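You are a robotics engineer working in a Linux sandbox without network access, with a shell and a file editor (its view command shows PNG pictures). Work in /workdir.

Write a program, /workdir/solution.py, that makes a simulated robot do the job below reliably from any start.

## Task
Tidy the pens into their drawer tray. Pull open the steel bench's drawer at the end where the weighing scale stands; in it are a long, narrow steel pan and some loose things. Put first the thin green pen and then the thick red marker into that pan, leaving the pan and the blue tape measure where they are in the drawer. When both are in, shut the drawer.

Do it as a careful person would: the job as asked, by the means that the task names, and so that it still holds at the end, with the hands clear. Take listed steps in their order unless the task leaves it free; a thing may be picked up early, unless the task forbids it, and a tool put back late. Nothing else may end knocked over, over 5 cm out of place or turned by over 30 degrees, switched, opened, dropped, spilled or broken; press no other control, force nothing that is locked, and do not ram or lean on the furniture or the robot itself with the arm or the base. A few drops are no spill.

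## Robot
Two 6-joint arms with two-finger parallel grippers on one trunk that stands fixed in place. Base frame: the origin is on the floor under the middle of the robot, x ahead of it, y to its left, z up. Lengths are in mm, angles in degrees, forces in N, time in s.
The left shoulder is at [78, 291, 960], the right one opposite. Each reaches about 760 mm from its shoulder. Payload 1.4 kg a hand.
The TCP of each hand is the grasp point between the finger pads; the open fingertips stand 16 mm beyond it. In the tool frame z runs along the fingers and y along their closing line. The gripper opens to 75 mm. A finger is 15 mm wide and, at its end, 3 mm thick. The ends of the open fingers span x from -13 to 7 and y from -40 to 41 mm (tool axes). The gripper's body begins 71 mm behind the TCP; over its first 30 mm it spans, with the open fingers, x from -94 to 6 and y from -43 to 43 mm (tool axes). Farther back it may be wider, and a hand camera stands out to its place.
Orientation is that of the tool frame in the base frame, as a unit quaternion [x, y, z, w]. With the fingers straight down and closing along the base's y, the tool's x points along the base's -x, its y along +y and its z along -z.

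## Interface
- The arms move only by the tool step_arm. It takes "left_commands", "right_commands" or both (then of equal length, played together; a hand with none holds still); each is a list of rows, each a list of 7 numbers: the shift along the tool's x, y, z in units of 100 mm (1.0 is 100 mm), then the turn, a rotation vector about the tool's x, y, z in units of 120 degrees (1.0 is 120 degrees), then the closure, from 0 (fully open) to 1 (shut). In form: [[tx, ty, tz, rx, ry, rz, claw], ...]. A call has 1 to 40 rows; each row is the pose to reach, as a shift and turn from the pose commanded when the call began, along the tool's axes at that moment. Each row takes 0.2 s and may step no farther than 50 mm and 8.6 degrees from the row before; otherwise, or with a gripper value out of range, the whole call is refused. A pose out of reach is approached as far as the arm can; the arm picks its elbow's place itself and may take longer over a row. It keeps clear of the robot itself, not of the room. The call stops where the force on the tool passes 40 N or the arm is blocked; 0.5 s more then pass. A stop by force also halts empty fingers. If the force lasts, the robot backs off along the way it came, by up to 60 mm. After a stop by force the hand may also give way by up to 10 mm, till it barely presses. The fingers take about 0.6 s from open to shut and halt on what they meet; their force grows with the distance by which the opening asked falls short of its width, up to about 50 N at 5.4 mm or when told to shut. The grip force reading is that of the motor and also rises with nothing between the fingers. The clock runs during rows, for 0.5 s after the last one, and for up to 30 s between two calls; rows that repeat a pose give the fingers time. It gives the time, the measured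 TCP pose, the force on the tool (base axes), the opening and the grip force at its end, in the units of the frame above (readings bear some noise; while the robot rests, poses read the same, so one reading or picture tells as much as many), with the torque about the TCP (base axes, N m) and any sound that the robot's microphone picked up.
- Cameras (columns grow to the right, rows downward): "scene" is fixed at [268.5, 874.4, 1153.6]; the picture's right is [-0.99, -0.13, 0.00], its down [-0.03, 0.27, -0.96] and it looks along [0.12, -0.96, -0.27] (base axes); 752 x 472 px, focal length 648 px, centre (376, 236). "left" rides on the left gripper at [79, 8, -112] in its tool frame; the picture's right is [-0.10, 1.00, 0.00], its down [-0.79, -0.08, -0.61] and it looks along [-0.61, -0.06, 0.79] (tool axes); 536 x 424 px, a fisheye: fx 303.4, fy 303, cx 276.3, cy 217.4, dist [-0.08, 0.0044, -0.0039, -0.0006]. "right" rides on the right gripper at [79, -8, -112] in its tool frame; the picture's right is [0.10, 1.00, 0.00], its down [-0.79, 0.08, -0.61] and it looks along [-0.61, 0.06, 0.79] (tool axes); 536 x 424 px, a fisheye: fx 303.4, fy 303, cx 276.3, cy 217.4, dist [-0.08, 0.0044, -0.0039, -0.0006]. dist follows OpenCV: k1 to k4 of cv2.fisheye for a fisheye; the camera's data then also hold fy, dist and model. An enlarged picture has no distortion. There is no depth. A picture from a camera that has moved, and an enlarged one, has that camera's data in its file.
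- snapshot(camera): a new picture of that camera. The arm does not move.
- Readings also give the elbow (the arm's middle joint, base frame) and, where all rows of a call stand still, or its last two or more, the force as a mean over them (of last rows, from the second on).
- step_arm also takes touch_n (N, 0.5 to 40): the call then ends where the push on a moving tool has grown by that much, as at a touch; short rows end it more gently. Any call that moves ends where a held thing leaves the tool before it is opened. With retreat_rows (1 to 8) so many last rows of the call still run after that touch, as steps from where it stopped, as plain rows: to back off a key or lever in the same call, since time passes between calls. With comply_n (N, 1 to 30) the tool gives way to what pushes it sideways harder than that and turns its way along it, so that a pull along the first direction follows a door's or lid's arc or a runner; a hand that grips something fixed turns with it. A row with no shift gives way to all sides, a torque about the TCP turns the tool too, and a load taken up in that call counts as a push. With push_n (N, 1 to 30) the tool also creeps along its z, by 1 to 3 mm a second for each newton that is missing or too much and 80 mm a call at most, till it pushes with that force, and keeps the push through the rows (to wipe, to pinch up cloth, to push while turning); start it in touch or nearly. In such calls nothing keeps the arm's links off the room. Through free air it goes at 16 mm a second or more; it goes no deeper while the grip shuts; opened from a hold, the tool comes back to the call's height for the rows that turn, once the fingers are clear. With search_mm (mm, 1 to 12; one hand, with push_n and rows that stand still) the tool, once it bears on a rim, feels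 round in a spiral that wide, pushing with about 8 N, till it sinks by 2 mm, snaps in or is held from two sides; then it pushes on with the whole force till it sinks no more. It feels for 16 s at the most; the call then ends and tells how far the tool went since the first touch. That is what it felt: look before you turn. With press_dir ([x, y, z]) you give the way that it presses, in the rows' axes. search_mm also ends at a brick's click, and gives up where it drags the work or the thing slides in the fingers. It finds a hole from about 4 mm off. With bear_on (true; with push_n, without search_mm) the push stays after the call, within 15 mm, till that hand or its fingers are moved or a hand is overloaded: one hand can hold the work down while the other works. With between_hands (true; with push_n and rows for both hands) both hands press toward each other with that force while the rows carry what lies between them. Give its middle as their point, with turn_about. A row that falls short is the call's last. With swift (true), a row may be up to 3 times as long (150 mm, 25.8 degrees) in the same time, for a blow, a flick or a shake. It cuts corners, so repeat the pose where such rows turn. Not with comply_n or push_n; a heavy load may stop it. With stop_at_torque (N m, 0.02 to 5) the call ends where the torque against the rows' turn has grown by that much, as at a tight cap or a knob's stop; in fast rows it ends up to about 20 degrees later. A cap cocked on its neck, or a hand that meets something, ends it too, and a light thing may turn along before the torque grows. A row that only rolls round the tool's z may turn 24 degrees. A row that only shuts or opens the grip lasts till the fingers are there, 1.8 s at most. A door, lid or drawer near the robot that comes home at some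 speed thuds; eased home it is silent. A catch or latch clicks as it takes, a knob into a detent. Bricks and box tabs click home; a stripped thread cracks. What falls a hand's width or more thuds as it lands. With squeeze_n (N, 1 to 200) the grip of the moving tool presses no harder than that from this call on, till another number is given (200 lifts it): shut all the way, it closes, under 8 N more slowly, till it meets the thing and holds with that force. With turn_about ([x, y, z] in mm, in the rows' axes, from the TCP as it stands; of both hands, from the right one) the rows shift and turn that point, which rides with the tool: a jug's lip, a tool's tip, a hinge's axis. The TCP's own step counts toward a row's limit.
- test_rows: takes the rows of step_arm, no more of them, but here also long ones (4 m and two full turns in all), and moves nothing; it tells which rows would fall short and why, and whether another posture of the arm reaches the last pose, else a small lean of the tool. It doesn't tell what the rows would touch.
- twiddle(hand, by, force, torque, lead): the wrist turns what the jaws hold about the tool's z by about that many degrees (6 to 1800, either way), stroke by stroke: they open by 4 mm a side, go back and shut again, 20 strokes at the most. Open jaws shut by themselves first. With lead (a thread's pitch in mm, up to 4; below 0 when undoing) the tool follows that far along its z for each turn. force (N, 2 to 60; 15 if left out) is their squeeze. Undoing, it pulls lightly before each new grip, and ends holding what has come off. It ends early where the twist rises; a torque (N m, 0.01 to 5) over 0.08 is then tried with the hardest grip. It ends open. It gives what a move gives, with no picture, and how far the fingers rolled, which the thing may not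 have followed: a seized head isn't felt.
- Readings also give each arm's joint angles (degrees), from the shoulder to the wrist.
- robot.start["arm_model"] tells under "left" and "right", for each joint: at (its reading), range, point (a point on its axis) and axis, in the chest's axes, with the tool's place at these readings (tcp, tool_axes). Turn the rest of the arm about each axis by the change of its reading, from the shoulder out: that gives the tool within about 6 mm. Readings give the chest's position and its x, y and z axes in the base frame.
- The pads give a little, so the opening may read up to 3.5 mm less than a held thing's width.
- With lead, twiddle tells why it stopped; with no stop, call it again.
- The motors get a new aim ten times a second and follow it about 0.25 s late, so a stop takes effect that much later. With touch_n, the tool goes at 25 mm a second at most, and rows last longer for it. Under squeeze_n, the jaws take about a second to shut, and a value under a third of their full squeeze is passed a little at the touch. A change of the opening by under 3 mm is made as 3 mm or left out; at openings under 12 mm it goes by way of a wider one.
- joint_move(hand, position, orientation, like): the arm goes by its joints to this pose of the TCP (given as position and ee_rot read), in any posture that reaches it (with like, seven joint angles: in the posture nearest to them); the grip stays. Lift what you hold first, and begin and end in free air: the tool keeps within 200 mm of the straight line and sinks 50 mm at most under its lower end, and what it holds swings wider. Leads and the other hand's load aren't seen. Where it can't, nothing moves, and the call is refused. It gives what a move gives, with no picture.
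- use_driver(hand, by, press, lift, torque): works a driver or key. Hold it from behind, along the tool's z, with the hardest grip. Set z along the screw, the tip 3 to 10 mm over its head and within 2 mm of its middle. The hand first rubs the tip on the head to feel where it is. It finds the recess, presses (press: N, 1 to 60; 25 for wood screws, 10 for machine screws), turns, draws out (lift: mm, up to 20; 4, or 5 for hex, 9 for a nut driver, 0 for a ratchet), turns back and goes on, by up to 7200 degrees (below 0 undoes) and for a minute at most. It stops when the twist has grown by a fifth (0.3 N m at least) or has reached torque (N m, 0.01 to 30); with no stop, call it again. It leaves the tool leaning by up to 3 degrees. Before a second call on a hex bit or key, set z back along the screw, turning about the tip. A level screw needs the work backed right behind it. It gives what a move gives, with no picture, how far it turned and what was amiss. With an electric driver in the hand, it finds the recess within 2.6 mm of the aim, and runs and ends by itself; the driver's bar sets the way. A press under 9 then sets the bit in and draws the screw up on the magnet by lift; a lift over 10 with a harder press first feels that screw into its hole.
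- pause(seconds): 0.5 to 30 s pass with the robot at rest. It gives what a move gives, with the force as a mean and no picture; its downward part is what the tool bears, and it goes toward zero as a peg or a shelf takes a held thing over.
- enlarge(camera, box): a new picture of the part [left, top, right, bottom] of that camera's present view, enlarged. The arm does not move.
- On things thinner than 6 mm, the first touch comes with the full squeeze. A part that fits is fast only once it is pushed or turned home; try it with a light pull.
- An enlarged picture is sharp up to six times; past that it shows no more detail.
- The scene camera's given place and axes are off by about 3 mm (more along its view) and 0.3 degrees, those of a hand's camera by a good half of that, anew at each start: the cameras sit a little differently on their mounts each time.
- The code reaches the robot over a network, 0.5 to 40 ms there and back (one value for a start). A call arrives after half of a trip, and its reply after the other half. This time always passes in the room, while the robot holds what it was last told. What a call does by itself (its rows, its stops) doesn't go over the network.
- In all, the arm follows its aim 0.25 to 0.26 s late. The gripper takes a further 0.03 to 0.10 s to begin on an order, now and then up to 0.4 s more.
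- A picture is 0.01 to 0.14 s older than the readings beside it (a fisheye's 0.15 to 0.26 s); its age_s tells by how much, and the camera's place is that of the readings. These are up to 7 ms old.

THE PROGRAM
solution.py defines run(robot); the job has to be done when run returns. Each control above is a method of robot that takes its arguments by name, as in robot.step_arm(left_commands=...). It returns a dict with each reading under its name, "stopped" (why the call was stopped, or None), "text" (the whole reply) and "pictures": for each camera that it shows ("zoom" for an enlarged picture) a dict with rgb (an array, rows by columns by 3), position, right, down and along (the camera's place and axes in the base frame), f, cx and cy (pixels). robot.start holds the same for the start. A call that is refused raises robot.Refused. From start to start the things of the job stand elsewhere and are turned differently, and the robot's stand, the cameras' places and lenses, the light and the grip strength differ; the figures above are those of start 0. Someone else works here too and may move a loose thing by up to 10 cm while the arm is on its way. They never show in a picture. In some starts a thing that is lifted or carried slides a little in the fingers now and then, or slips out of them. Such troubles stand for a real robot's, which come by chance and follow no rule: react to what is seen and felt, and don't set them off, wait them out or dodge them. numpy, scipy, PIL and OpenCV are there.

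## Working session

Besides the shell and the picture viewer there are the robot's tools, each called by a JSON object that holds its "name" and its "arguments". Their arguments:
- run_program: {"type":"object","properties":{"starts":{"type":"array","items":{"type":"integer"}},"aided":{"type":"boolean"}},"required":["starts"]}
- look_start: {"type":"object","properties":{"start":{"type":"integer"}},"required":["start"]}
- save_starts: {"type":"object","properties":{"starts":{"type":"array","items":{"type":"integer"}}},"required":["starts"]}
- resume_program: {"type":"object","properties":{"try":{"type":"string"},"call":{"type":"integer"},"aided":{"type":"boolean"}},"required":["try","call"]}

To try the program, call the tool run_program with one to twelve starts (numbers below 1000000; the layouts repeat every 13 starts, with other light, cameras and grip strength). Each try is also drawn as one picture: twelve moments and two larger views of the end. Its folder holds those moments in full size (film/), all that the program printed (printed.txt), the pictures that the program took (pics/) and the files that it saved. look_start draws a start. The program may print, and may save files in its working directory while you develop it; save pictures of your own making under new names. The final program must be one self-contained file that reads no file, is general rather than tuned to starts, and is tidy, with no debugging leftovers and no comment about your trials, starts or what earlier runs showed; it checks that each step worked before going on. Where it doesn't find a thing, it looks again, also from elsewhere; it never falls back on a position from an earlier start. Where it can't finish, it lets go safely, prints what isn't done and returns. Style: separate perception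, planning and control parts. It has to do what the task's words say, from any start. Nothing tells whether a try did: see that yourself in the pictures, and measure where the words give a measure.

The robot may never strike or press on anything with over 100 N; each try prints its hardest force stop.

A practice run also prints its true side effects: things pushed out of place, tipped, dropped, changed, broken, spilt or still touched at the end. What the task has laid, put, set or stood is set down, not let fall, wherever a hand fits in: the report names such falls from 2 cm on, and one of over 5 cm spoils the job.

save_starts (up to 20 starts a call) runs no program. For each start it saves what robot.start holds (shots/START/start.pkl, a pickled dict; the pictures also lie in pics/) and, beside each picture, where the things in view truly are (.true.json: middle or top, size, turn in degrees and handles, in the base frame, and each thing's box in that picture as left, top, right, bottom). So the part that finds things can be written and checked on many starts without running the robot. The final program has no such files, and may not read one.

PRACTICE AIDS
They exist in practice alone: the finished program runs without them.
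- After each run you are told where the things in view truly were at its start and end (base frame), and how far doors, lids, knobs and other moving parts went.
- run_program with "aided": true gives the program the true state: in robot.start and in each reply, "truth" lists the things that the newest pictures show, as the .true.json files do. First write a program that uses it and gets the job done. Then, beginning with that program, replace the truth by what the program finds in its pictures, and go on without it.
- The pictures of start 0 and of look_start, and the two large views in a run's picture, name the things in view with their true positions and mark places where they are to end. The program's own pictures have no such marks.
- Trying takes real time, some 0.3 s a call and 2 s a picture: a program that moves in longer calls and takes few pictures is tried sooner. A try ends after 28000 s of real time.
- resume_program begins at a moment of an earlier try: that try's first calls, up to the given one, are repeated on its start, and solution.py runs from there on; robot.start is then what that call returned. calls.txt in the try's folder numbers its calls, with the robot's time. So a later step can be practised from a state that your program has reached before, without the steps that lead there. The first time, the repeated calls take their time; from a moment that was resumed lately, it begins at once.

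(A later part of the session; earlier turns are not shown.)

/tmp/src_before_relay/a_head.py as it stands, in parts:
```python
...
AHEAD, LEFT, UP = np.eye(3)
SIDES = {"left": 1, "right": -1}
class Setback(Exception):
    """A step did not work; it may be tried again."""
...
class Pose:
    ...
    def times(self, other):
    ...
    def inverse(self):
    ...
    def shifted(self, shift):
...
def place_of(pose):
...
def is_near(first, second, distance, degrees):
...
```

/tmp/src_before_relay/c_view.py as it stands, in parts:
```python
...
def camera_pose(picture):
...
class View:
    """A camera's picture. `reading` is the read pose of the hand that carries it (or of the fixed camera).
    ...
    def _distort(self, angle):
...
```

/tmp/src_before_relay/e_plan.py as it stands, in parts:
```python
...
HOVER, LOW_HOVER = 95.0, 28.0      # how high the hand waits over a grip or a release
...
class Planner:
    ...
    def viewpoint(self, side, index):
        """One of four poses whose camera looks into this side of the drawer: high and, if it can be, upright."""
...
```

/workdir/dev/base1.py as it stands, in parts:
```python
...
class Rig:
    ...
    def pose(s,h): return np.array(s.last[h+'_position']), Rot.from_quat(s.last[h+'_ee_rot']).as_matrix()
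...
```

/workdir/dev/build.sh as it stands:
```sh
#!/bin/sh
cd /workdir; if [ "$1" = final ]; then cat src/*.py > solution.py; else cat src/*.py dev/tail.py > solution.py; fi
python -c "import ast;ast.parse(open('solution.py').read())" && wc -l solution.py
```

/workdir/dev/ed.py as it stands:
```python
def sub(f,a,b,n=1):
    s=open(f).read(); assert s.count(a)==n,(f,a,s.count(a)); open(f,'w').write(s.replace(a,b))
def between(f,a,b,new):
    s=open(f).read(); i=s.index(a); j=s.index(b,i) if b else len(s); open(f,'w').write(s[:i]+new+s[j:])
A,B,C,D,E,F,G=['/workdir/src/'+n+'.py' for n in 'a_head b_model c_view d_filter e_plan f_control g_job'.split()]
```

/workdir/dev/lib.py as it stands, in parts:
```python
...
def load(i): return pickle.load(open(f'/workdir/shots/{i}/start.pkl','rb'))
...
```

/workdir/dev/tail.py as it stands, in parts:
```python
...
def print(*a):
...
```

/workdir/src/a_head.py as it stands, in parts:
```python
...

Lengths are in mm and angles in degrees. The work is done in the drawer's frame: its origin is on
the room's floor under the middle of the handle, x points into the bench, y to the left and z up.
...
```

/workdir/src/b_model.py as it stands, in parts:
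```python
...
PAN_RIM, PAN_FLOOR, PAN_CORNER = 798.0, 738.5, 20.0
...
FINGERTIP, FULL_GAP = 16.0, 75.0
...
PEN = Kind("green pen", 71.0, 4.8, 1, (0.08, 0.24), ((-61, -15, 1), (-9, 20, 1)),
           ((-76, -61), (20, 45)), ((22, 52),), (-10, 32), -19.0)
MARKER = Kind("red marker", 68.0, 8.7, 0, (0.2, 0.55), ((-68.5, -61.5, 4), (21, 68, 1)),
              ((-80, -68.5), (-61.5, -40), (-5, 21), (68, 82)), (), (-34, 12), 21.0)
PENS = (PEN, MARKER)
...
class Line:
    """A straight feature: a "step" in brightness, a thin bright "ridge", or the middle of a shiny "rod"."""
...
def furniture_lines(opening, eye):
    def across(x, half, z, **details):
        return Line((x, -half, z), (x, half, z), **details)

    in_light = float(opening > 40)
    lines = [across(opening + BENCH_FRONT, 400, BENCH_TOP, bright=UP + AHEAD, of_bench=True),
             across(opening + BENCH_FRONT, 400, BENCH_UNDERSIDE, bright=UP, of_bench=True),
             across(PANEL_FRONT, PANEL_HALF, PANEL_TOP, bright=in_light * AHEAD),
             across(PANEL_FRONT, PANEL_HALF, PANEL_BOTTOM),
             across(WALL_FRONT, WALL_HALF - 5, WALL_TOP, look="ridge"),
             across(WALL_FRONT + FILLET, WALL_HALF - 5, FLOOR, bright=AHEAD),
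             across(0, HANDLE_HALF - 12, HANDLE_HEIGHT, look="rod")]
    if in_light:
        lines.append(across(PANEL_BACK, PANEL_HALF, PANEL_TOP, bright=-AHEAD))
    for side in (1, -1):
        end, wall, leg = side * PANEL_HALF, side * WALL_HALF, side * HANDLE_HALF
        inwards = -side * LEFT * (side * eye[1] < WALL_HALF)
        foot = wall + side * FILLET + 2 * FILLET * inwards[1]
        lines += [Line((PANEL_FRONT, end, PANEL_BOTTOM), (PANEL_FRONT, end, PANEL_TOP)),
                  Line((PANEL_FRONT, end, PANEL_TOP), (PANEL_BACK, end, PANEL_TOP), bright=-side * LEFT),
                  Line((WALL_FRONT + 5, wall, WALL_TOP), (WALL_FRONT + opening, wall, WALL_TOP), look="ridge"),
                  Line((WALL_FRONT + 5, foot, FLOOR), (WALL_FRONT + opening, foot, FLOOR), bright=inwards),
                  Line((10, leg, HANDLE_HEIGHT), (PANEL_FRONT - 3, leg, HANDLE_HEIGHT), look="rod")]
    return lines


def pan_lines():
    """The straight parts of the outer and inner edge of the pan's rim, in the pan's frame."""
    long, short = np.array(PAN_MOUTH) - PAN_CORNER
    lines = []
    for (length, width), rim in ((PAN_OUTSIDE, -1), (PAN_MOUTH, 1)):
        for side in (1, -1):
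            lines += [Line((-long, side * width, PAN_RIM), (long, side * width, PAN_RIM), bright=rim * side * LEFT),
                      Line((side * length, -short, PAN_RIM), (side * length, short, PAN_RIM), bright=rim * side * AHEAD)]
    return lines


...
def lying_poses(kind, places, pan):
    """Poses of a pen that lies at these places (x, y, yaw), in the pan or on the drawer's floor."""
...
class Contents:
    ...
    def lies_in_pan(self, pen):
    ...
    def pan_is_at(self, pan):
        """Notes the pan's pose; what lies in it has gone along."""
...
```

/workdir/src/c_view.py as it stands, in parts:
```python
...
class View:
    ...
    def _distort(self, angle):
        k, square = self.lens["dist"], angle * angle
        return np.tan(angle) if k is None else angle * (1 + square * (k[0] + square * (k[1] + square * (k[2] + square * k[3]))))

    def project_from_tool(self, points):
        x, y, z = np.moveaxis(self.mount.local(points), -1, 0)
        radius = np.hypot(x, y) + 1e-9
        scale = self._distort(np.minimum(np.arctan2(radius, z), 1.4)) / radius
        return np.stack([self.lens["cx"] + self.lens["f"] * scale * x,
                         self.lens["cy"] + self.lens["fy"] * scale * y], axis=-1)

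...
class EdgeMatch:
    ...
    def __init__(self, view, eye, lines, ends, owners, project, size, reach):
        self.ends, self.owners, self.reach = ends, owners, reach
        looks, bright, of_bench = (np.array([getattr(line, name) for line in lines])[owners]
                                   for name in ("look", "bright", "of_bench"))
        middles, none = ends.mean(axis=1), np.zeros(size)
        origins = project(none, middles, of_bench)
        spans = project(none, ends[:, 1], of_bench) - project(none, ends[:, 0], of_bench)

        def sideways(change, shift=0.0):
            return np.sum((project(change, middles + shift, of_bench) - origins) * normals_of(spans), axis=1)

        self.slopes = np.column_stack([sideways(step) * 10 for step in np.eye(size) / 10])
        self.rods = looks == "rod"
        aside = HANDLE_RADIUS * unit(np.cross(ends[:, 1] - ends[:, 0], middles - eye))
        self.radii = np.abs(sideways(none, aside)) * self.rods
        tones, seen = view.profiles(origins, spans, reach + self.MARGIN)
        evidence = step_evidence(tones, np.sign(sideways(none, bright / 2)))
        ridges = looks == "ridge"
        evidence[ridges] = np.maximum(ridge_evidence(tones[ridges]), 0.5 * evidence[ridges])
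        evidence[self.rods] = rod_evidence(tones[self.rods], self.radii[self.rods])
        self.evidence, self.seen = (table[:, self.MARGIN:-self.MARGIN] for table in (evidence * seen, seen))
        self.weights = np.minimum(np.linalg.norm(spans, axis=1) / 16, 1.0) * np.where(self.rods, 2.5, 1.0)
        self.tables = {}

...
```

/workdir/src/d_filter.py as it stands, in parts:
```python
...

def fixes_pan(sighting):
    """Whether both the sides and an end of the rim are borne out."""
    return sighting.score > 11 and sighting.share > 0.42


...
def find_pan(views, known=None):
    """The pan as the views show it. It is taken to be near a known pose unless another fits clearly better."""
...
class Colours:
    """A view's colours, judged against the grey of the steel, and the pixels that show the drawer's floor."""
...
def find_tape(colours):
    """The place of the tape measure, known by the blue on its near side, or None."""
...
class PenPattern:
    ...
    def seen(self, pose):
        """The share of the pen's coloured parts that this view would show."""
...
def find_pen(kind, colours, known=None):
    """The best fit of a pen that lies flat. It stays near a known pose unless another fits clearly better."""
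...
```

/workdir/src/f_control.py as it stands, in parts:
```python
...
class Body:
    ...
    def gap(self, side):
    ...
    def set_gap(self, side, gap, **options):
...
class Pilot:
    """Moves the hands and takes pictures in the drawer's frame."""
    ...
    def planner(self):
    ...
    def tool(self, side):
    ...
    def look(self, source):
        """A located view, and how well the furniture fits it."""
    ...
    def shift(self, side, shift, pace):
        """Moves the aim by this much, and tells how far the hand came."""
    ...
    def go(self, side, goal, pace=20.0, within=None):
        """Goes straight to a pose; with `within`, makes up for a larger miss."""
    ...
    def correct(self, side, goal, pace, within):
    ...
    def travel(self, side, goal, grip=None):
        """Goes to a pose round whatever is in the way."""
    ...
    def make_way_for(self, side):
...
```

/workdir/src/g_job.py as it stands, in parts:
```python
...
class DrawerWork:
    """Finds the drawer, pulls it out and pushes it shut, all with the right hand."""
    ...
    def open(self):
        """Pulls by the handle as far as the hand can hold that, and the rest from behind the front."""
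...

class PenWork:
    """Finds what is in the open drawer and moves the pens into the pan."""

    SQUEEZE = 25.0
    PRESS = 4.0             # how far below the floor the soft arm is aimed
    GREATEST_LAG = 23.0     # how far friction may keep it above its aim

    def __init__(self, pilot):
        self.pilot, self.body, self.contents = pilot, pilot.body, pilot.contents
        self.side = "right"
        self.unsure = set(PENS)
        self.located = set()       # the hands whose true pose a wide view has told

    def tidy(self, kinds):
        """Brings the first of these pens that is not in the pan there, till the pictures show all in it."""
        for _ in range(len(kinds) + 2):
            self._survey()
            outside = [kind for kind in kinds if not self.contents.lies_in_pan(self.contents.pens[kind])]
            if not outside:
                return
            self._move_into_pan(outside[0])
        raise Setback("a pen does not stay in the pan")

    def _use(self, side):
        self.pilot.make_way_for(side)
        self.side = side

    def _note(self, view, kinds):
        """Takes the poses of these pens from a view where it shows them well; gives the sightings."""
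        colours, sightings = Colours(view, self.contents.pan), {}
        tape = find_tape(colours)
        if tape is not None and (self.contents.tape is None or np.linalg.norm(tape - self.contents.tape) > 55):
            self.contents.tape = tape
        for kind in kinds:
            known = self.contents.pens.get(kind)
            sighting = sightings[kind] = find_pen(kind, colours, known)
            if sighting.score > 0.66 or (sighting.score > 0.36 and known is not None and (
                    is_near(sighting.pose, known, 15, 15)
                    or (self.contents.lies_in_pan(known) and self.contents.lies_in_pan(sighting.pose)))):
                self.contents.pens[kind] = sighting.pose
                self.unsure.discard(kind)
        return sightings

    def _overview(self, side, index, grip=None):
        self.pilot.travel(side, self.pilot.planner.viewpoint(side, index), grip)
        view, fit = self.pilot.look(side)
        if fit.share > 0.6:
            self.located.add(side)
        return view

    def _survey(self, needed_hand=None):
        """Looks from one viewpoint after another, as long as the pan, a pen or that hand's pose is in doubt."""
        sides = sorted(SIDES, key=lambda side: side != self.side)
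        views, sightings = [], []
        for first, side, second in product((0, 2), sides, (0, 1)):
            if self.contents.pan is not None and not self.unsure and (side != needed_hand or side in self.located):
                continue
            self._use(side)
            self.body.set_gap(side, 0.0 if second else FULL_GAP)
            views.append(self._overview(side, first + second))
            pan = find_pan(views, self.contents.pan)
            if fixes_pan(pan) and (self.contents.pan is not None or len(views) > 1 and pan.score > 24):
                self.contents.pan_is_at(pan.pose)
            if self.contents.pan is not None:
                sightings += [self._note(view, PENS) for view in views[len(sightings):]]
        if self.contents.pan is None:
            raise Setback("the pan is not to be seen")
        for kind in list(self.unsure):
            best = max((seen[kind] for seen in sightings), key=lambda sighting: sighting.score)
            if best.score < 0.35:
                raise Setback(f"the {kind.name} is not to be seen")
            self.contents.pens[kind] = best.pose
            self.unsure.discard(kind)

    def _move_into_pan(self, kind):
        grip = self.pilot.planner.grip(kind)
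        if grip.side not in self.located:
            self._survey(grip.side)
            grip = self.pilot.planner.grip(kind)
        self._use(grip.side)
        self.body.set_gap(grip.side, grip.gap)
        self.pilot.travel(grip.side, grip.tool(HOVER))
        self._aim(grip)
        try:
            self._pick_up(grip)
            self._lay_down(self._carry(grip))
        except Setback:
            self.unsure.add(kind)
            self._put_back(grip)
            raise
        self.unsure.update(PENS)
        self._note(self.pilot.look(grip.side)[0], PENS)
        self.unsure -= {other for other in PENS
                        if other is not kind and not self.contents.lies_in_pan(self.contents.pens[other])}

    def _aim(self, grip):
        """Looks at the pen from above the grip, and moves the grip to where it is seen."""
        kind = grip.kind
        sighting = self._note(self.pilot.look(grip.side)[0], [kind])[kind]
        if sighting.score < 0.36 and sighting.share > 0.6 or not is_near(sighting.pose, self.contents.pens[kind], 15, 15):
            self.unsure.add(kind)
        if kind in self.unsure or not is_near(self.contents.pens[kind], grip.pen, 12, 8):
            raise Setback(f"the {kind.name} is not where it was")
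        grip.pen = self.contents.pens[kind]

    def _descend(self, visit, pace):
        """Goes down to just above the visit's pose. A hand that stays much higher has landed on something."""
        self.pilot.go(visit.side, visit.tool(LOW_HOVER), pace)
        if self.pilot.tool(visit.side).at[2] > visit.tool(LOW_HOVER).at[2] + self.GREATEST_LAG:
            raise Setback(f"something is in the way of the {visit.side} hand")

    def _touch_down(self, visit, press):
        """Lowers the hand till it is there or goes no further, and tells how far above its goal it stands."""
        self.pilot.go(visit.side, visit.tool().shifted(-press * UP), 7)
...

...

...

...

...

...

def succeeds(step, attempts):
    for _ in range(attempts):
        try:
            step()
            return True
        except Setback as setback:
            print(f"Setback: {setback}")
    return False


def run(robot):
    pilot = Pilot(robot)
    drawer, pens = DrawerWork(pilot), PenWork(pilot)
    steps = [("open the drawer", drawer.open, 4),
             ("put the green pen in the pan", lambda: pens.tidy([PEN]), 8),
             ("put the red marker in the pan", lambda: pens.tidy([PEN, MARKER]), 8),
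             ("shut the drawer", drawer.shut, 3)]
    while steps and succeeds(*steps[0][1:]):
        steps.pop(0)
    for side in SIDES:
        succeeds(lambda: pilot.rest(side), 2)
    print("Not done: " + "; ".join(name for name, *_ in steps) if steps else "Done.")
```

View /workdir/start0/pics/000_scene.png

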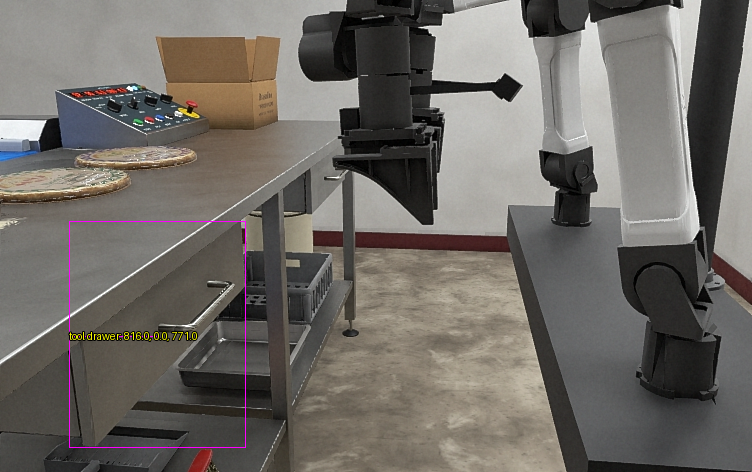

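View /workdir/runs/012_start101/film.png

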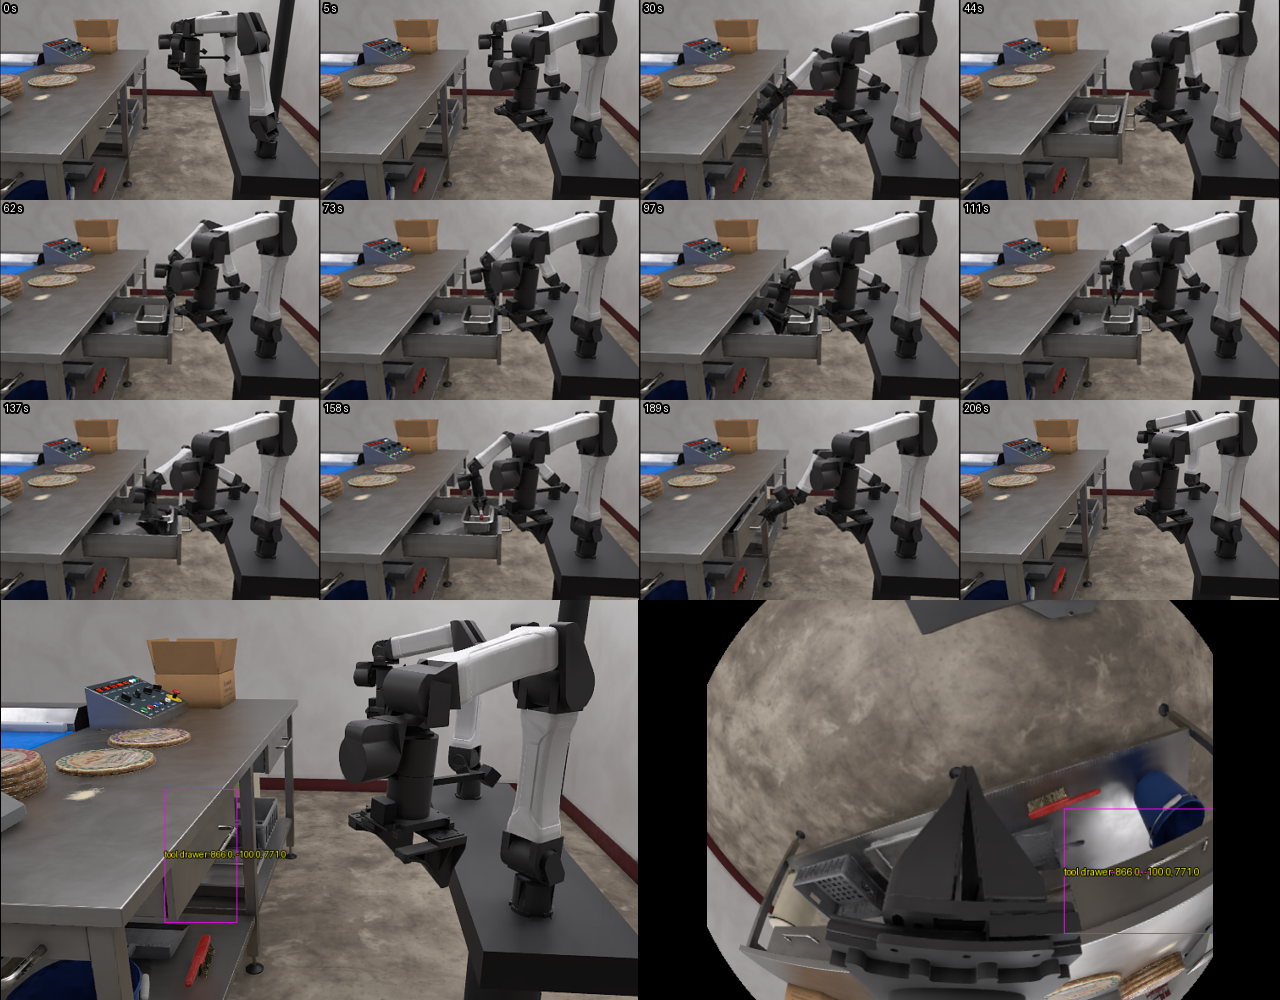

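```bash
cd /workdir && python - <<'EOF'
exec(open('dev/ed.py').read())
sub(A,'''Lengths are in mm''','''The robot stands at the scale's end of the bench, so the drawer is the one within its reach.
Lengths are in mm''')
between(B,'''            lines += [Line((-long, side * width, PAN_RIM)''','''    return lines


def is_over_pan''','''            x, y, bright = side * length, side * width, side * rim
            lines += [Line((-long, y, PAN_RIM), (long, y, PAN_RIM), bright=bright * LEFT),
                      Line((x, -short, PAN_RIM), (x, short, PAN_RIM), bright=bright * AHEAD)]
''')
between(C,'''        k, square = self.lens["dist"], angle * angle''','''    def project_from_tool''','''        if self.lens["dist"] is None:
            return np.tan(angle)
        return angle * np.polyval([*self.lens["dist"][::-1], 1], angle * angle)

''')
sub(C,"self.ends, self.owners, self.reach = ends, owners, reach","self.owners, self.reach = owners, reach")
sub(D,'''def fixes_pan(sighting):
    """Whether both the sides and an end of the rim are borne out."""
    return sighting.score > 11 and sighting.share > 0.42
''','''PAN_LIKELY, PAN_SURE = 11.0, 24.0      # scores of sightings
PEN_LIKELY, PEN_SURE = 0.36, 0.66


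def fixes_pan(sighting, least_score=PAN_LIKELY):
    """Whether both the sides and an end of the rim are borne out."""
    return sighting.score > least_score and sighting.share > 0.42
''')
between(G,'class PenWork:','def succeeds','''class PenWork:
    """Finds what is in the open drawer and moves the pens into the pan."""

    SQUEEZE = 25.0
    PRESS = 4.0             # how far below the floor the soft arm is aimed
    GREATEST_LAG = 23.0     # how far friction may keep it above its aim

    def __init__(self, pilot):
        self.pilot, self.body, self.contents = pilot, pilot.body, pilot.contents
        self.side = "right"         # the hand that is at work
        self.grip = None            # its grip, from the way down to a pen till that lies in the pan
        self.unsure = set(PENS)     # the pens that have to be looked for
        self.located = set()        # the hands whose true pose a wide view has told

    def tidy(self, kinds):
        """Brings the first of these pens that is not in the pan there, till the pictures show all in it."""
        self.let_go()
        for _ in range(len(kinds) + 2):
            self._survey()
            outside = [kind for kind in kinds if not self.contents.lies_in_pan(self.contents.pens[kind])]
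            if not outside:
                return
            self._move_into_pan(outside[0])
        raise Setback("a pen does not stay in the pan")

    def let_go(self):
        """After a setback: lays a pen that is still held where it came from, and brings the hand up."""
        grip = self.grip
        if grip is None:
            return
        at_source = is_near(self.pilot.tool(grip.side), grip.tool(HOVER / 2), HOVER, 15)
        if self._holds(grip):
            if not at_source:
                self.pilot.travel(grip.side, grip.tool(HOVER), grip)
            self.pilot.go(grip.side, grip.tool(), 10)
            at_source = True
        self.body.set_gap(grip.side, grip.gap)
        if at_source:
            self.pilot.go(grip.side, grip.tool(HOVER), 12)
        self.unsure.add(grip.kind)
        self.grip = None

    def _use(self, side):
        self.pilot.make_way_for(side)
        self.side = side

    def _note(self, view, kinds):
        """Takes the poses of these pens from a view where it shows them well; gives the sightings."""
        colours, sightings = Colours(view, self.contents.pan), {}
        tape = find_tape(colours)
        if tape is not None and (self.contents.tape is None or np.linalg.norm(tape - self.contents.tape) > 55):
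            self.contents.tape = tape
        for kind in kinds:
            known = self.contents.pens.get(kind)
            sighting = sightings[kind] = find_pen(kind, colours, known)
            expected = known is not None and (
                is_near(sighting.pose, known, 15, 15)
                or (self.contents.lies_in_pan(known) and self.contents.lies_in_pan(sighting.pose)))
            if sighting.score > (PEN_LIKELY if expected else PEN_SURE):
                self.contents.pens[kind] = sighting.pose
                self.unsure.discard(kind)
        return sightings

    def _overview(self, side, index, grip=None):
        self.pilot.travel(side, self.pilot.planner.viewpoint(side, index), grip)
        view, fit = self.pilot.look(side)
        if fit.share > 0.6:
            self.located.add(side)
        return view

    def _survey(self, needed_hand=None):
        """Looks from one viewpoint after another, as long as the pan, a pen or that hand's pose is in doubt."""
        sides = sorted(SIDES, key=lambda side: side != self.side)
        views, sightings = [], []
        for first, side, second in product((0, 2), sides, (0, 1)):
            known = self.contents.pan is not None
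            if known and not self.unsure and (side != needed_hand or side in self.located):
                continue
            self._use(side)
            self.body.set_gap(side, 0.0 if second else FULL_GAP)
            views.append(self._overview(side, first + second))
            pan = find_pan(views, self.contents.pan)
            if fixes_pan(pan, PAN_LIKELY if known else PAN_SURE) and (known or len(views) > 1):
                self.contents.pan_is_at(pan.pose)
            if self.contents.pan is not None:
                sightings += [self._note(view, PENS) for view in views[len(sightings):]]
        if self.contents.pan is None:
            raise Setback("the pan is not to be seen")
        for kind in list(self.unsure):
            best = max((seen[kind] for seen in sightings), key=lambda sighting: sighting.score)
            if best.score < PEN_LIKELY:
                raise Setback(f"the {kind.name} is not to be seen")
            self.contents.pens[kind] = best.pose
            self.unsure.discard(kind)

    def _move_into_pan(self, kind):
        grip = self.pilot.planner.grip(kind)
        if grip.side not in self.located:
            self._survey(grip.side)
            grip = self.pilot.planner.grip(kind)
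        self._use(grip.side)
        self.body.set_gap(grip.side, grip.gap)
        self.pilot.travel(grip.side, grip.tool(HOVER))
        self._aim(grip)
        self.grip = grip
        self._pick_up(grip)
        self._lay_down(self._carry(grip))
        self.grip = None
        self.unsure.update(other for other in PENS if self.contents.lies_in_pan(self.contents.pens[other]))
        self._note(self.pilot.look(grip.side)[0], PENS)

    def _aim(self, grip):
        """Looks at the pen from above the grip, and moves the grip to where it is seen."""
        kind = grip.kind
        sighting = self._note(self.pilot.look(grip.side)[0], [kind])[kind]
        missing = sighting.score < PEN_LIKELY and sighting.share > 0.6
        if missing or not is_near(sighting.pose, self.contents.pens[kind], 15, 15):
            self.unsure.add(kind)
        if kind in self.unsure or not is_near(self.contents.pens[kind], grip.pen, 12, 8):
            raise Setback(f"the {kind.name} is not where it was")
        grip.pen = self.contents.pens[kind]

    def _descend(self, visit, pace):
        """Goes down to just above the visit's pose. A hand that stays much higher has landed on something."""
        self.pilot.go(visit.side, visit.tool(LOW_HOVER), pace)
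        if self.pilot.tool(visit.side).at[2] > visit.tool(LOW_HOVER).at[2] + self.GREATEST_LAG:
            raise Setback(f"something is in the way of the {visit.side} hand")

    def _touch_down(self, visit, press):
        """Lowers the hand till it is there or goes no further, and tells how far above its goal it stands."""
        self.pilot.go(visit.side, visit.tool().shifted(-press * UP), 7)
        miss = self.pilot.tool(visit.side).at - visit.tool().at
        for _ in range(3):
            if miss[2] < 0.5 and np.hypot(*miss[:2]) < 3:
                break
            came = self.pilot.shift(visit.side, -np.r_[miss[:2], np.clip(miss[2] + press / 2, 0, 7)], 4)
            miss += came
            if np.linalg.norm(came) < 1:
                break
        return miss[2]

    def _holds(self, grip):
        return self.body.closure[grip.side] == 1 and -4.5 < self.body.gap(grip.side) - 2 * grip.kind.radius < 4

    def _pick_up(self, grip):
        side, name = grip.side, grip.kind.name
        self._descend(grip, 15)
        self._aim(grip)
        self.pilot.go(side, grip.tool(LOW_HOVER - 8), 8, within=1.5)
        if self._touch_down(grip, self.PRESS) > grip.kind.radius + 4:
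            raise Setback(f"the fingers do not get down beside the {name}")
        self.body.set_gap(side, 0.0, squeeze_n=self.SQUEEZE)
        if not self._holds(grip):
            raise Setback(f"the fingers missed the {name}")
        self.pilot.go(side, grip.tool(HOVER), 12)
        if not self._holds(grip):
            raise Setback(f"the {name} slipped out")

    def _carry(self, grip):
        """Brings the pen over the pan, looking whether that still is where it was; gives the place for it."""
        others, sought = [kind for kind in PENS if kind is not grip.kind], False
        for _ in range(4):
            lay, pan, pens = self.pilot.planner.lay(grip), self.contents.pan, dict(self.contents.pens)
            self.pilot.travel(grip.side, lay.tool(HOVER), grip)
            if not self._holds(grip):
                raise Setback(f"the {grip.kind.name} slipped out")
            view = self.pilot.look(grip.side)[0]
            sighting = find_pan([view], pan)
            if fixes_pan(sighting):
                self.contents.pan_is_at(sighting.pose)
            elif not (sought or (sighting.score > PAN_LIKELY and is_near(sighting.pose, pan, 15, 4))):
                self._seek_pan(grip)
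                sought = True
                continue
            self._note(view, others)
            if is_near(self.contents.pan, pan, 10, 5) and all(
                    is_near(self.contents.pens[kind], pens[kind], 10, 10) for kind in others):
                lay.pen = self.contents.pan.times(pan.inverse()).times(lay.pen)
                return lay
        raise Setback("the pan's place is not clear")

    def _seek_pan(self, grip):
        views = []
        for index in range(4):
            views.append(self._overview(grip.side, index, grip))
            sighting = find_pan(views)
            if fixes_pan(sighting, PAN_SURE):
                self.contents.pan_is_at(sighting.pose)
                return
        raise Setback("the pan is not to be seen")

    def _lay_down(self, lay):
        try:
            self._descend(lay, 12)
            self.pilot.correct(lay.side, lay.tool(LOW_HOVER), 12, within=2.5)
            if self._touch_down(lay, self.PRESS / 2) > 14:
                raise Setback(f"the {lay.kind.name} does not get down into the pan")
            self.contents.pens[lay.kind] = lying_poses(lay.kind, place_of(lay.pen), self.contents.pan)
            self.body.set_gap(lay.side, lay.gap)
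        finally:
            self.pilot.go(lay.side, lay.tool(HOVER), 12)


''')
between(G,'def succeeds',None,'''def succeeds(step, attempts):
    for _ in range(attempts):
        try:
            step()
            return True
        except Setback as setback:
            print(f"Setback: {setback}")
    return False


def run(robot):
    pilot = Pilot(robot)
    drawer, pens = DrawerWork(pilot), PenWork(pilot)
    steps = [("open the drawer", drawer.open, 4),
             ("put the green pen in the pan", partial(pens.tidy, [PEN]), 8),
             ("put the red marker in the pan", partial(pens.tidy, [PEN, MARKER]), 8),
             ("shut the drawer", drawer.shut, 3)]
    while steps and succeeds(*steps[0][1:]):
        steps.pop(0)
    succeeds(pens.let_go, 3)
    for side in SIDES:
        succeeds(partial(pilot.rest, side), 2)
    print("Not done: " + "; ".join(name for name, *_ in steps) if steps else "Done.")
''')
EOF
dev/build.sh final; awk 'length>120{print FILENAME":"FNR": "length": "$0}' src/*.py; python - <<'EOF'
import pickle,numpy as np,sys
sys.path.insert(0,'/workdir'); import solution as S
L=pickle.load(open('/workdir/runs/015_start147/log.pkl','rb'))
p=L[0][1]['pictures']; print({k:(type(v.get('dist')),v.get('dist')) for k,v in p.items()})
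v=S.View('left',p['left'],S.camera_pose(p['left']),75.)
k=p['left']['dist']; a=np.linspace(0,1.4,5); s=a*a
print(v._distort(a)-a*(1+s*(k[0]+s*(k[1]+s*(k[2]+s*k[3])))))
EOF
```

```text
1771 solution.py
{'scene': (<class 'NoneType'>, None), 'right': (<class 'numpy.ndarray'>, array([-0.08  ,  0.0044, -0.0039, -0.0006])), 'left': (<class 'numpy.ndarray'>, array([-0.08  ,  0.0044, -0.0039, -0.0006]))}
[0. 0. 0. 0. 0.]
```

```bash
cd /workdir && cat dev/tail_corrupt.py; dev/build.sh && cat dev/tail_drop.py >> solution.py
```

```text
# ---- belief corruption: as if somebody had moved things ----
_rng = np.random.default_rng(int(abs(_pickle.dumps(1)[0])) + int(__import__('time').time() * 1000) % 100000)
_grip0, _done = Planner.grip, set()
def _off(low, high): return _rng.uniform(low, high) * heading(_rng.uniform(0, 360))
def _corrupt_grip(P, kind):
    C = P.contents
    if kind not in _done and _rng.random() < 0.7:
        for _ in range(200):
            place = place_of(C.pens[kind]) + _off(20, 100) + [0, 0, _rng.uniform(-40, 40)]; pen = pose_of(place, FLOOR + kind.radius)
            if P._distance(pen.place(np.outer(np.linspace(-70, 70, 15), AHEAD)), kind).min() > 18 and not C.lies_in_pan(pen) and place[0] < 300:
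                print('CORRUPT', kind.name, place_of(C.pens[kind]), '->', place); C.pens[kind] = pen; break
    _done.add(kind)
    return _grip0(P, kind)
Planner.grip = _corrupt_grip
_carry0, _carried = PenWork._carry, set()
def _corrupt_carry(w, grip):
    C = w.contents
    if grip.kind not in _carried and _rng.random() < 0.7:
        for _ in range(200):
            place = place_of(C.pan) + _off(25, 100) + [0, 0, _rng.uniform(-20, 20)]; pan = pose_of(place, 0); rim = pan.place(grid([-127, 127], [-75, 75], [0]))
            if rim[:, 0].min() > 61 and np.abs(rim[:, 1]).max() < 244 and place[0] < 290 and outline_distance(pan.local(C.tape), PAN_OUTSIDE, 20) > 35:
                print('CORRUPT pan', place_of(C.pan), '->', place); C.pan_is_at(pan); break
    _carried.add(grip.kind)
    return _carry0(w, grip)
PenWork._carry = _corrupt_carry
1829 solution.py
```

{"name": "run_program", "arguments": {"starts": [150,151,152,153,154,155], "aided": true}}

```text
start 150: the program ran to its end; ended at 212 s after 102 calls; force stops 0; side effects: pen was dropped, not set down; marker was dropped, not set down; pen was let fall 11 cm into its place; marker pen was let fall 11 cm into its place; picture: runs/020_start150/film.png
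truly, at the start (base frame, mm): tool drawer middle [866.0, -100.0, 771.0], slid to 0.0 (shut 0.0, open 380.0)
truly, at the end (base frame, mm): tool drawer middle [866.0, -100.0, 771.0], slid to -0.0 (shut 0.0, open 380.0); pen middle [898.0, -281.0, 743.0], turned -4.0 degrees; small steel pan middle [879.0, -255.0, 767.0], turned 179.0 degrees; marker pen middle [860.0, -219.0, 748.0], turned 4.0 degrees
truly, parts that move: tool drawer slides from 0 (shut) to 380 (open) mm: 0 at the start, 0 to 380 on the way, -0 at the end; bucket handle turns from 93 (shut) to -93 (open) degrees: 93 at the start, 93 to 93 on the way, 93 at the end
Setback: lost on purpose
Setback: lost on purpose
Done.

start 151: the program ran to its end; ended at 218 s after 102 calls; force stops 0; side effects: pen was dropped, not set down; marker was dropped, not set down; pen was let fall 12 cm into its place; marker pen was let fall 10 cm into its place; picture: runs/020_start151/film.png
truly, at the start (base frame, mm): tool drawer middle [816.0, -50.0, 771.0], slid to 0.0 (shut 0.0, open 380.0)
truly, at the end (base frame, mm): tool drawer middle [816.0, -50.0, 771.0], slid to -0.0 (shut 0.0, open 380.0); pen middle [792.0, -128.0, 743.0], turned 81.0 degrees; small steel pan middle [790.0, -154.0, 767.0], turned -90.0 degrees; marker pen middle [811.0, -152.0, 747.0], turned 87.0 degrees
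truly, parts that move: tool drawer slides from 0 (shut) to 380 (open) mm: 0 at the start, 0 to 380 on the way, -0 at the end; bucket handle turns from 93 (shut) to -93 (open) degrees: 93 at the start, 93 to 93 on the way, 93 at the end
Setback: lost on purpose
Setback: lost on purpose
Done.

start 152: the program ran to its end; ended at 254 s after 129 calls; force stops 0; side effects: none; picture: runs/020_start152/film.png
truly, at the start (base frame, mm): tool drawer middle [816.0, -50.0, 771.0], slid to 0.0 (shut 0.0, open 380.0)
truly, at the end (base frame, mm): tool drawer middle [816.0, -50.0, 771.0], slid to -0.0 (shut 0.0, open 380.0)
truly, parts that move: tool drawer slides from 0 (shut) to 380 (open) mm: 0 at the start, 0 to 380 on the way, -0 at the end; bucket handle turns from 93 (shut) to -93 (open) degrees: 93 at the start, 93 to 93 on the way, 93 at the end
Setback: lost on purpose
Setback: lost on purpose
Done.

start 153: the program ran to its end; ended at 203 s after 100 calls; force stops 0; side effects: pen was dropped, not set down; marker was dropped, not set down; pen was let fall 10 cm into its place; marker pen was let fall 10 cm into its place; picture: runs/020_start153/film.png
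truly, at the start (base frame, mm): tool drawer middle [866.0, -100.0, 771.0], slid to 0.0 (shut 0.0, open 380.0)
truly, at the end (base frame, mm): tool drawer middle [866.0, -100.0, 771.0], slid to -0.0 (shut 0.0, open 380.0)
truly, parts that move: tool drawer slides from 0 (shut) to 380 (open) mm: 0 at the start, 0 to 380 on the way, -0 at the end; bucket handle turns from 93 (shut) to -93 (open) degrees: 93 at the start, 93 to 93 on the way, 93 at the end
Setback: lost on purpose
Setback: lost on purpose
Done.

start 154: the program ran to its end; ended at 603 s after 237 calls; force stops 0; side effects: pen was dropped, not set down; pen was let fall 5 cm into its place; picture: runs/020_start154/film.png
truly, at the start (base frame, mm): tool drawer middle [866.0, -50.0, 771.0], slid to 0.0 (shut 0.0, open 380.0)
truly, at the end (base frame, mm): tool drawer middle [486.0, -50.0, 771.0], slid to 380.0 (shut 0.0, open 380.0); pen middle [551.0, -21.0, 804.0], turned 158.0 degrees; small steel pan middle [536.0, -144.0, 767.0], turned -68.0 degrees; marker pen middle [462.0, 102.0, 744.0], turned 83.0 degrees
truly, parts that move: tool drawer slides from 0 (shut) to 380 (open) mm: 0 at the start, 0 to 380 on the way, 380 at the end; bucket handle turns from 93 (shut) to -93 (open) degrees: 93 at the start, 93 to 93 on the way, 93 at the end
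Setback: lost on purpose
Setback: the green pen is not where it was
Setback: the green pen is not where it was
Setback: the green pen is not where it was
Setback: the green pen is not where it was
Setback: the green pen is not where it was
Setback: the green pen is not where it was
Setback: the green pen is not where it was
Not done: put the green pen in the pan; put the red marker in the pan; shut the drawer

start 155: the program ran to its end; ended at 210 s after 98 calls; force stops 0; side effects: pen was dropped, not set down; marker was dropped, not set down; pen was let fall 9 cm into its place; marker pen was let fall 11 cm into its place; picture: runs/020_start155/film.png
truly, at the start (base frame, mm): tool drawer middle [816.0, -50.0, 771.0], slid to 0.0 (shut 0.0, open 380.0)
truly, at the end (base frame, mm): tool drawer middle [816.0, -50.0, 771.0], slid to -0.0 (shut 0.0, open 380.0); pen middle [861.0, -101.0, 745.0], turned -57.0 degrees; small steel pan middle [836.0, -153.0, 767.0], turned 117.0 degrees; marker pen middle [786.0, -150.0, 747.0], turned -55.0 degrees
truly, parts that move: tool drawer slides from 0 (shut) to 380 (open) mm: 0 at the start, 0 to 380 on the way, -0 at the end; bucket handle turns from 93 (shut) to -93 (open) degrees: 93 at the start, 93 to 93 on the way, 93 at the end
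Setback: lost on purpose
Setback: lost on purpose
Done.
```

```bash
cd /workdir && ls runs | tail -8 && wc -l src/*.py solution.py && tail -5 solution.py && sed -n '/DROP/,$p' runs/020_start154/detail.txt | grep -E "DROP|Setback|plan|pen [01]|pan [0-9]|look" | cut -c1-170 | head -30
```

```text
018_start147
019_start147
020_start150
020_start151
020_start152
020_start153
020_start154
020_start155
   147 src/a_head.py
   170 src/b_model.py
   330 src/c_view.py
   338 src/d_filter.py
   315 src/e_plan.py
   117 src/f_control.py
   354 src/g_job.py
  1842 solution.py
  3613 total
        p.follow(side, route[:k + 1], 20.0); print('DROP', grip.kind.name, k, route[k].at)
        p.body.set_gap(side, 30.0); p.body.set_gap(side, 0.0)
        raise Stopped('lost on purpose')
    return _travel0(p, side, goal, grip)
Pilot.travel = _dropping
DROP green pen 15 [217.6  23.7 868.1]
Setback: lost on purpose
 62 look left sc 77 0.84 0.00 op 378.9 (true 380.0) yaw 0.1 err [13.3 -0.2 -4.4  5.  -0.6  1.4 -1.2  0.2 -0.  -0.   0.5 -0.1] at [148.6 130.4 929.9]
      pan 12 0.59 [240.3 -95.2 112.2] true [240. -94. -68.]
 65 look left sc 80 0.82 0.45 op 379.3 (true 380.0) yaw 0.1 err [14.  -0.  -3.9  5.2 -0.7  1.4  0.2  1.5  1.2  0.   0.7  0. ] at [169.9 149.6 936.3]
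      pan 24 0.85 [240.2 -95.1 112.3] true [240. -94. -68.]
 69 look right sc 89 0.83 0.16 op 379.1 (true 380.0) yaw 0.1 err [-7.  -1.7 -1.1 -1.  -0.4  0.1  2.3 -1.7  1.5  0.1 -0.  -0.2] at [ 146.2 -130.9  943.7]
      pan 41 0.79 [240.1 -95.  112.2] true [240. -94. -68.]
 72 look right sc 80 0.71 0.30 op 379.6 (true 380.0) yaw 0.1 err [-6.8 -1.7 -1.1 -1.  -0.4  0.1  2.1 -1.1  0.3 -0.   0.1 -0.2] at [ 163.1 -148.1  930.3]
      pan 60 0.80 [239.9 -94.8 112.4] true [240. -94. -68.]
 76 look left sc 53 0.87 0.00 op 380.4 (true 380.0) yaw 0.1 err [13.8  0.6 -4.1  5.3 -0.8  1.3 -0.   2.6 -0.4 -0.2  0.5  0.2] at [191.  133.3 923.4]
      pan 63 0.80 [239.8 -94.6 112.4] true [240. -94. -68.]
      green pen 0.37 seen 0.42 [231.9   2.3 152.2] true [255.  29. 158.] unsure
 80 look left sc 54 0.78 0.19 op 379.6 (true 380.0) yaw 0.1 err [13.7 -0.1 -4.3  5.2 -0.7  1.3 -0.4 -3.2 -0.7  0.2 -0.2 -0.1] at [166.   84.5 959.6]
      pan 72 0.80 [239.8 -94.7 112.4] true [240. -94. -68.]
      green pen 0.44 seen 0.57 [302.4  27.3 154.8] true [255.  29. 158.] unsure
 84 look right sc 70 0.82 0.00 op 379.9 (true 380.0) yaw 0.1 err [-6.7 -1.7 -1.2 -1.  -0.4  0.2  0.9 -1.4 -0.7  0.3  0.2 -0.4] at [ 179.6 -133.2  937.8]
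      pan 102 0.80 [239.8 -94.7 112.3] true [240. -94. -68.]
 88 look right sc 61 0.77 0.52 op 380.5 (true 380.0) yaw 0.1 err [-7.  -1.7 -1.3 -1.  -0.4  0.1 -1.2 -0.1 -0.3 -0.2 -0.2  0.1] at [161.  -90.7 950.7]
      pan 118 0.79 [239.8 -94.8 112.3] true [240. -94. -68.]
      green pen 0.42 seen 0.58 [303.8  36.4 154.1] true [255.  29. 158.] unsure
    plan left green pen pen [302.4  27.3 154.8] along 36 z [-42.  19. -89.] gap 40 margins [-7.7  1.9  4.4 11.7]
 92 look left sc 38 0.73 0.00 op 380.7 (true 380.0) yaw 0.0 err [13.5  0.2 -4.5  5.2 -0.6  1.5  2.2  2.9 -0.9  0.4 -0.3  0.2] at [244.8  90.  857.5]
Setback: the green pen is not where it was
 95 look left sc 80 0.84 0.23 op 380.6 (true 380.0) yaw 0.0 err [13.3  0.4 -4.2  5.2 -0.7  1.5 -1.4  1.4  1.1 -0.2  0.1  0.1] at [144.8 131.2 935.7]
      pan 10 0.47 [239.8 -94.7 112.3] true [240. -94. -68.]
 98 look left sc 76 0.78 0.27 op 380.2 (true 380.0) yaw 0.0 err [13.5  0.5 -4.2  5.3 -0.7  1.5 -1.5  2.2  0.7 -0.   0.4  0.2] at [173.3 144.5 929.9]
      pan 23 0.79 [239.9 -94.8 112.4] true [240. -94. -68.]
      green pen 0.00 seen 0.00 [302.3  27.3 154.8] true [255.  29. 158.] unsure
102 look right sc 79 0.80 0.00 op 380.2 (true 380.0) yaw 0.0 err [-7.6 -2.3 -1.2 -1.  -0.4  0.2  0.9 -1.9  0.8  0.1 -0.2 -0.1] at [ 152.7 -131.7  939. ]
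```

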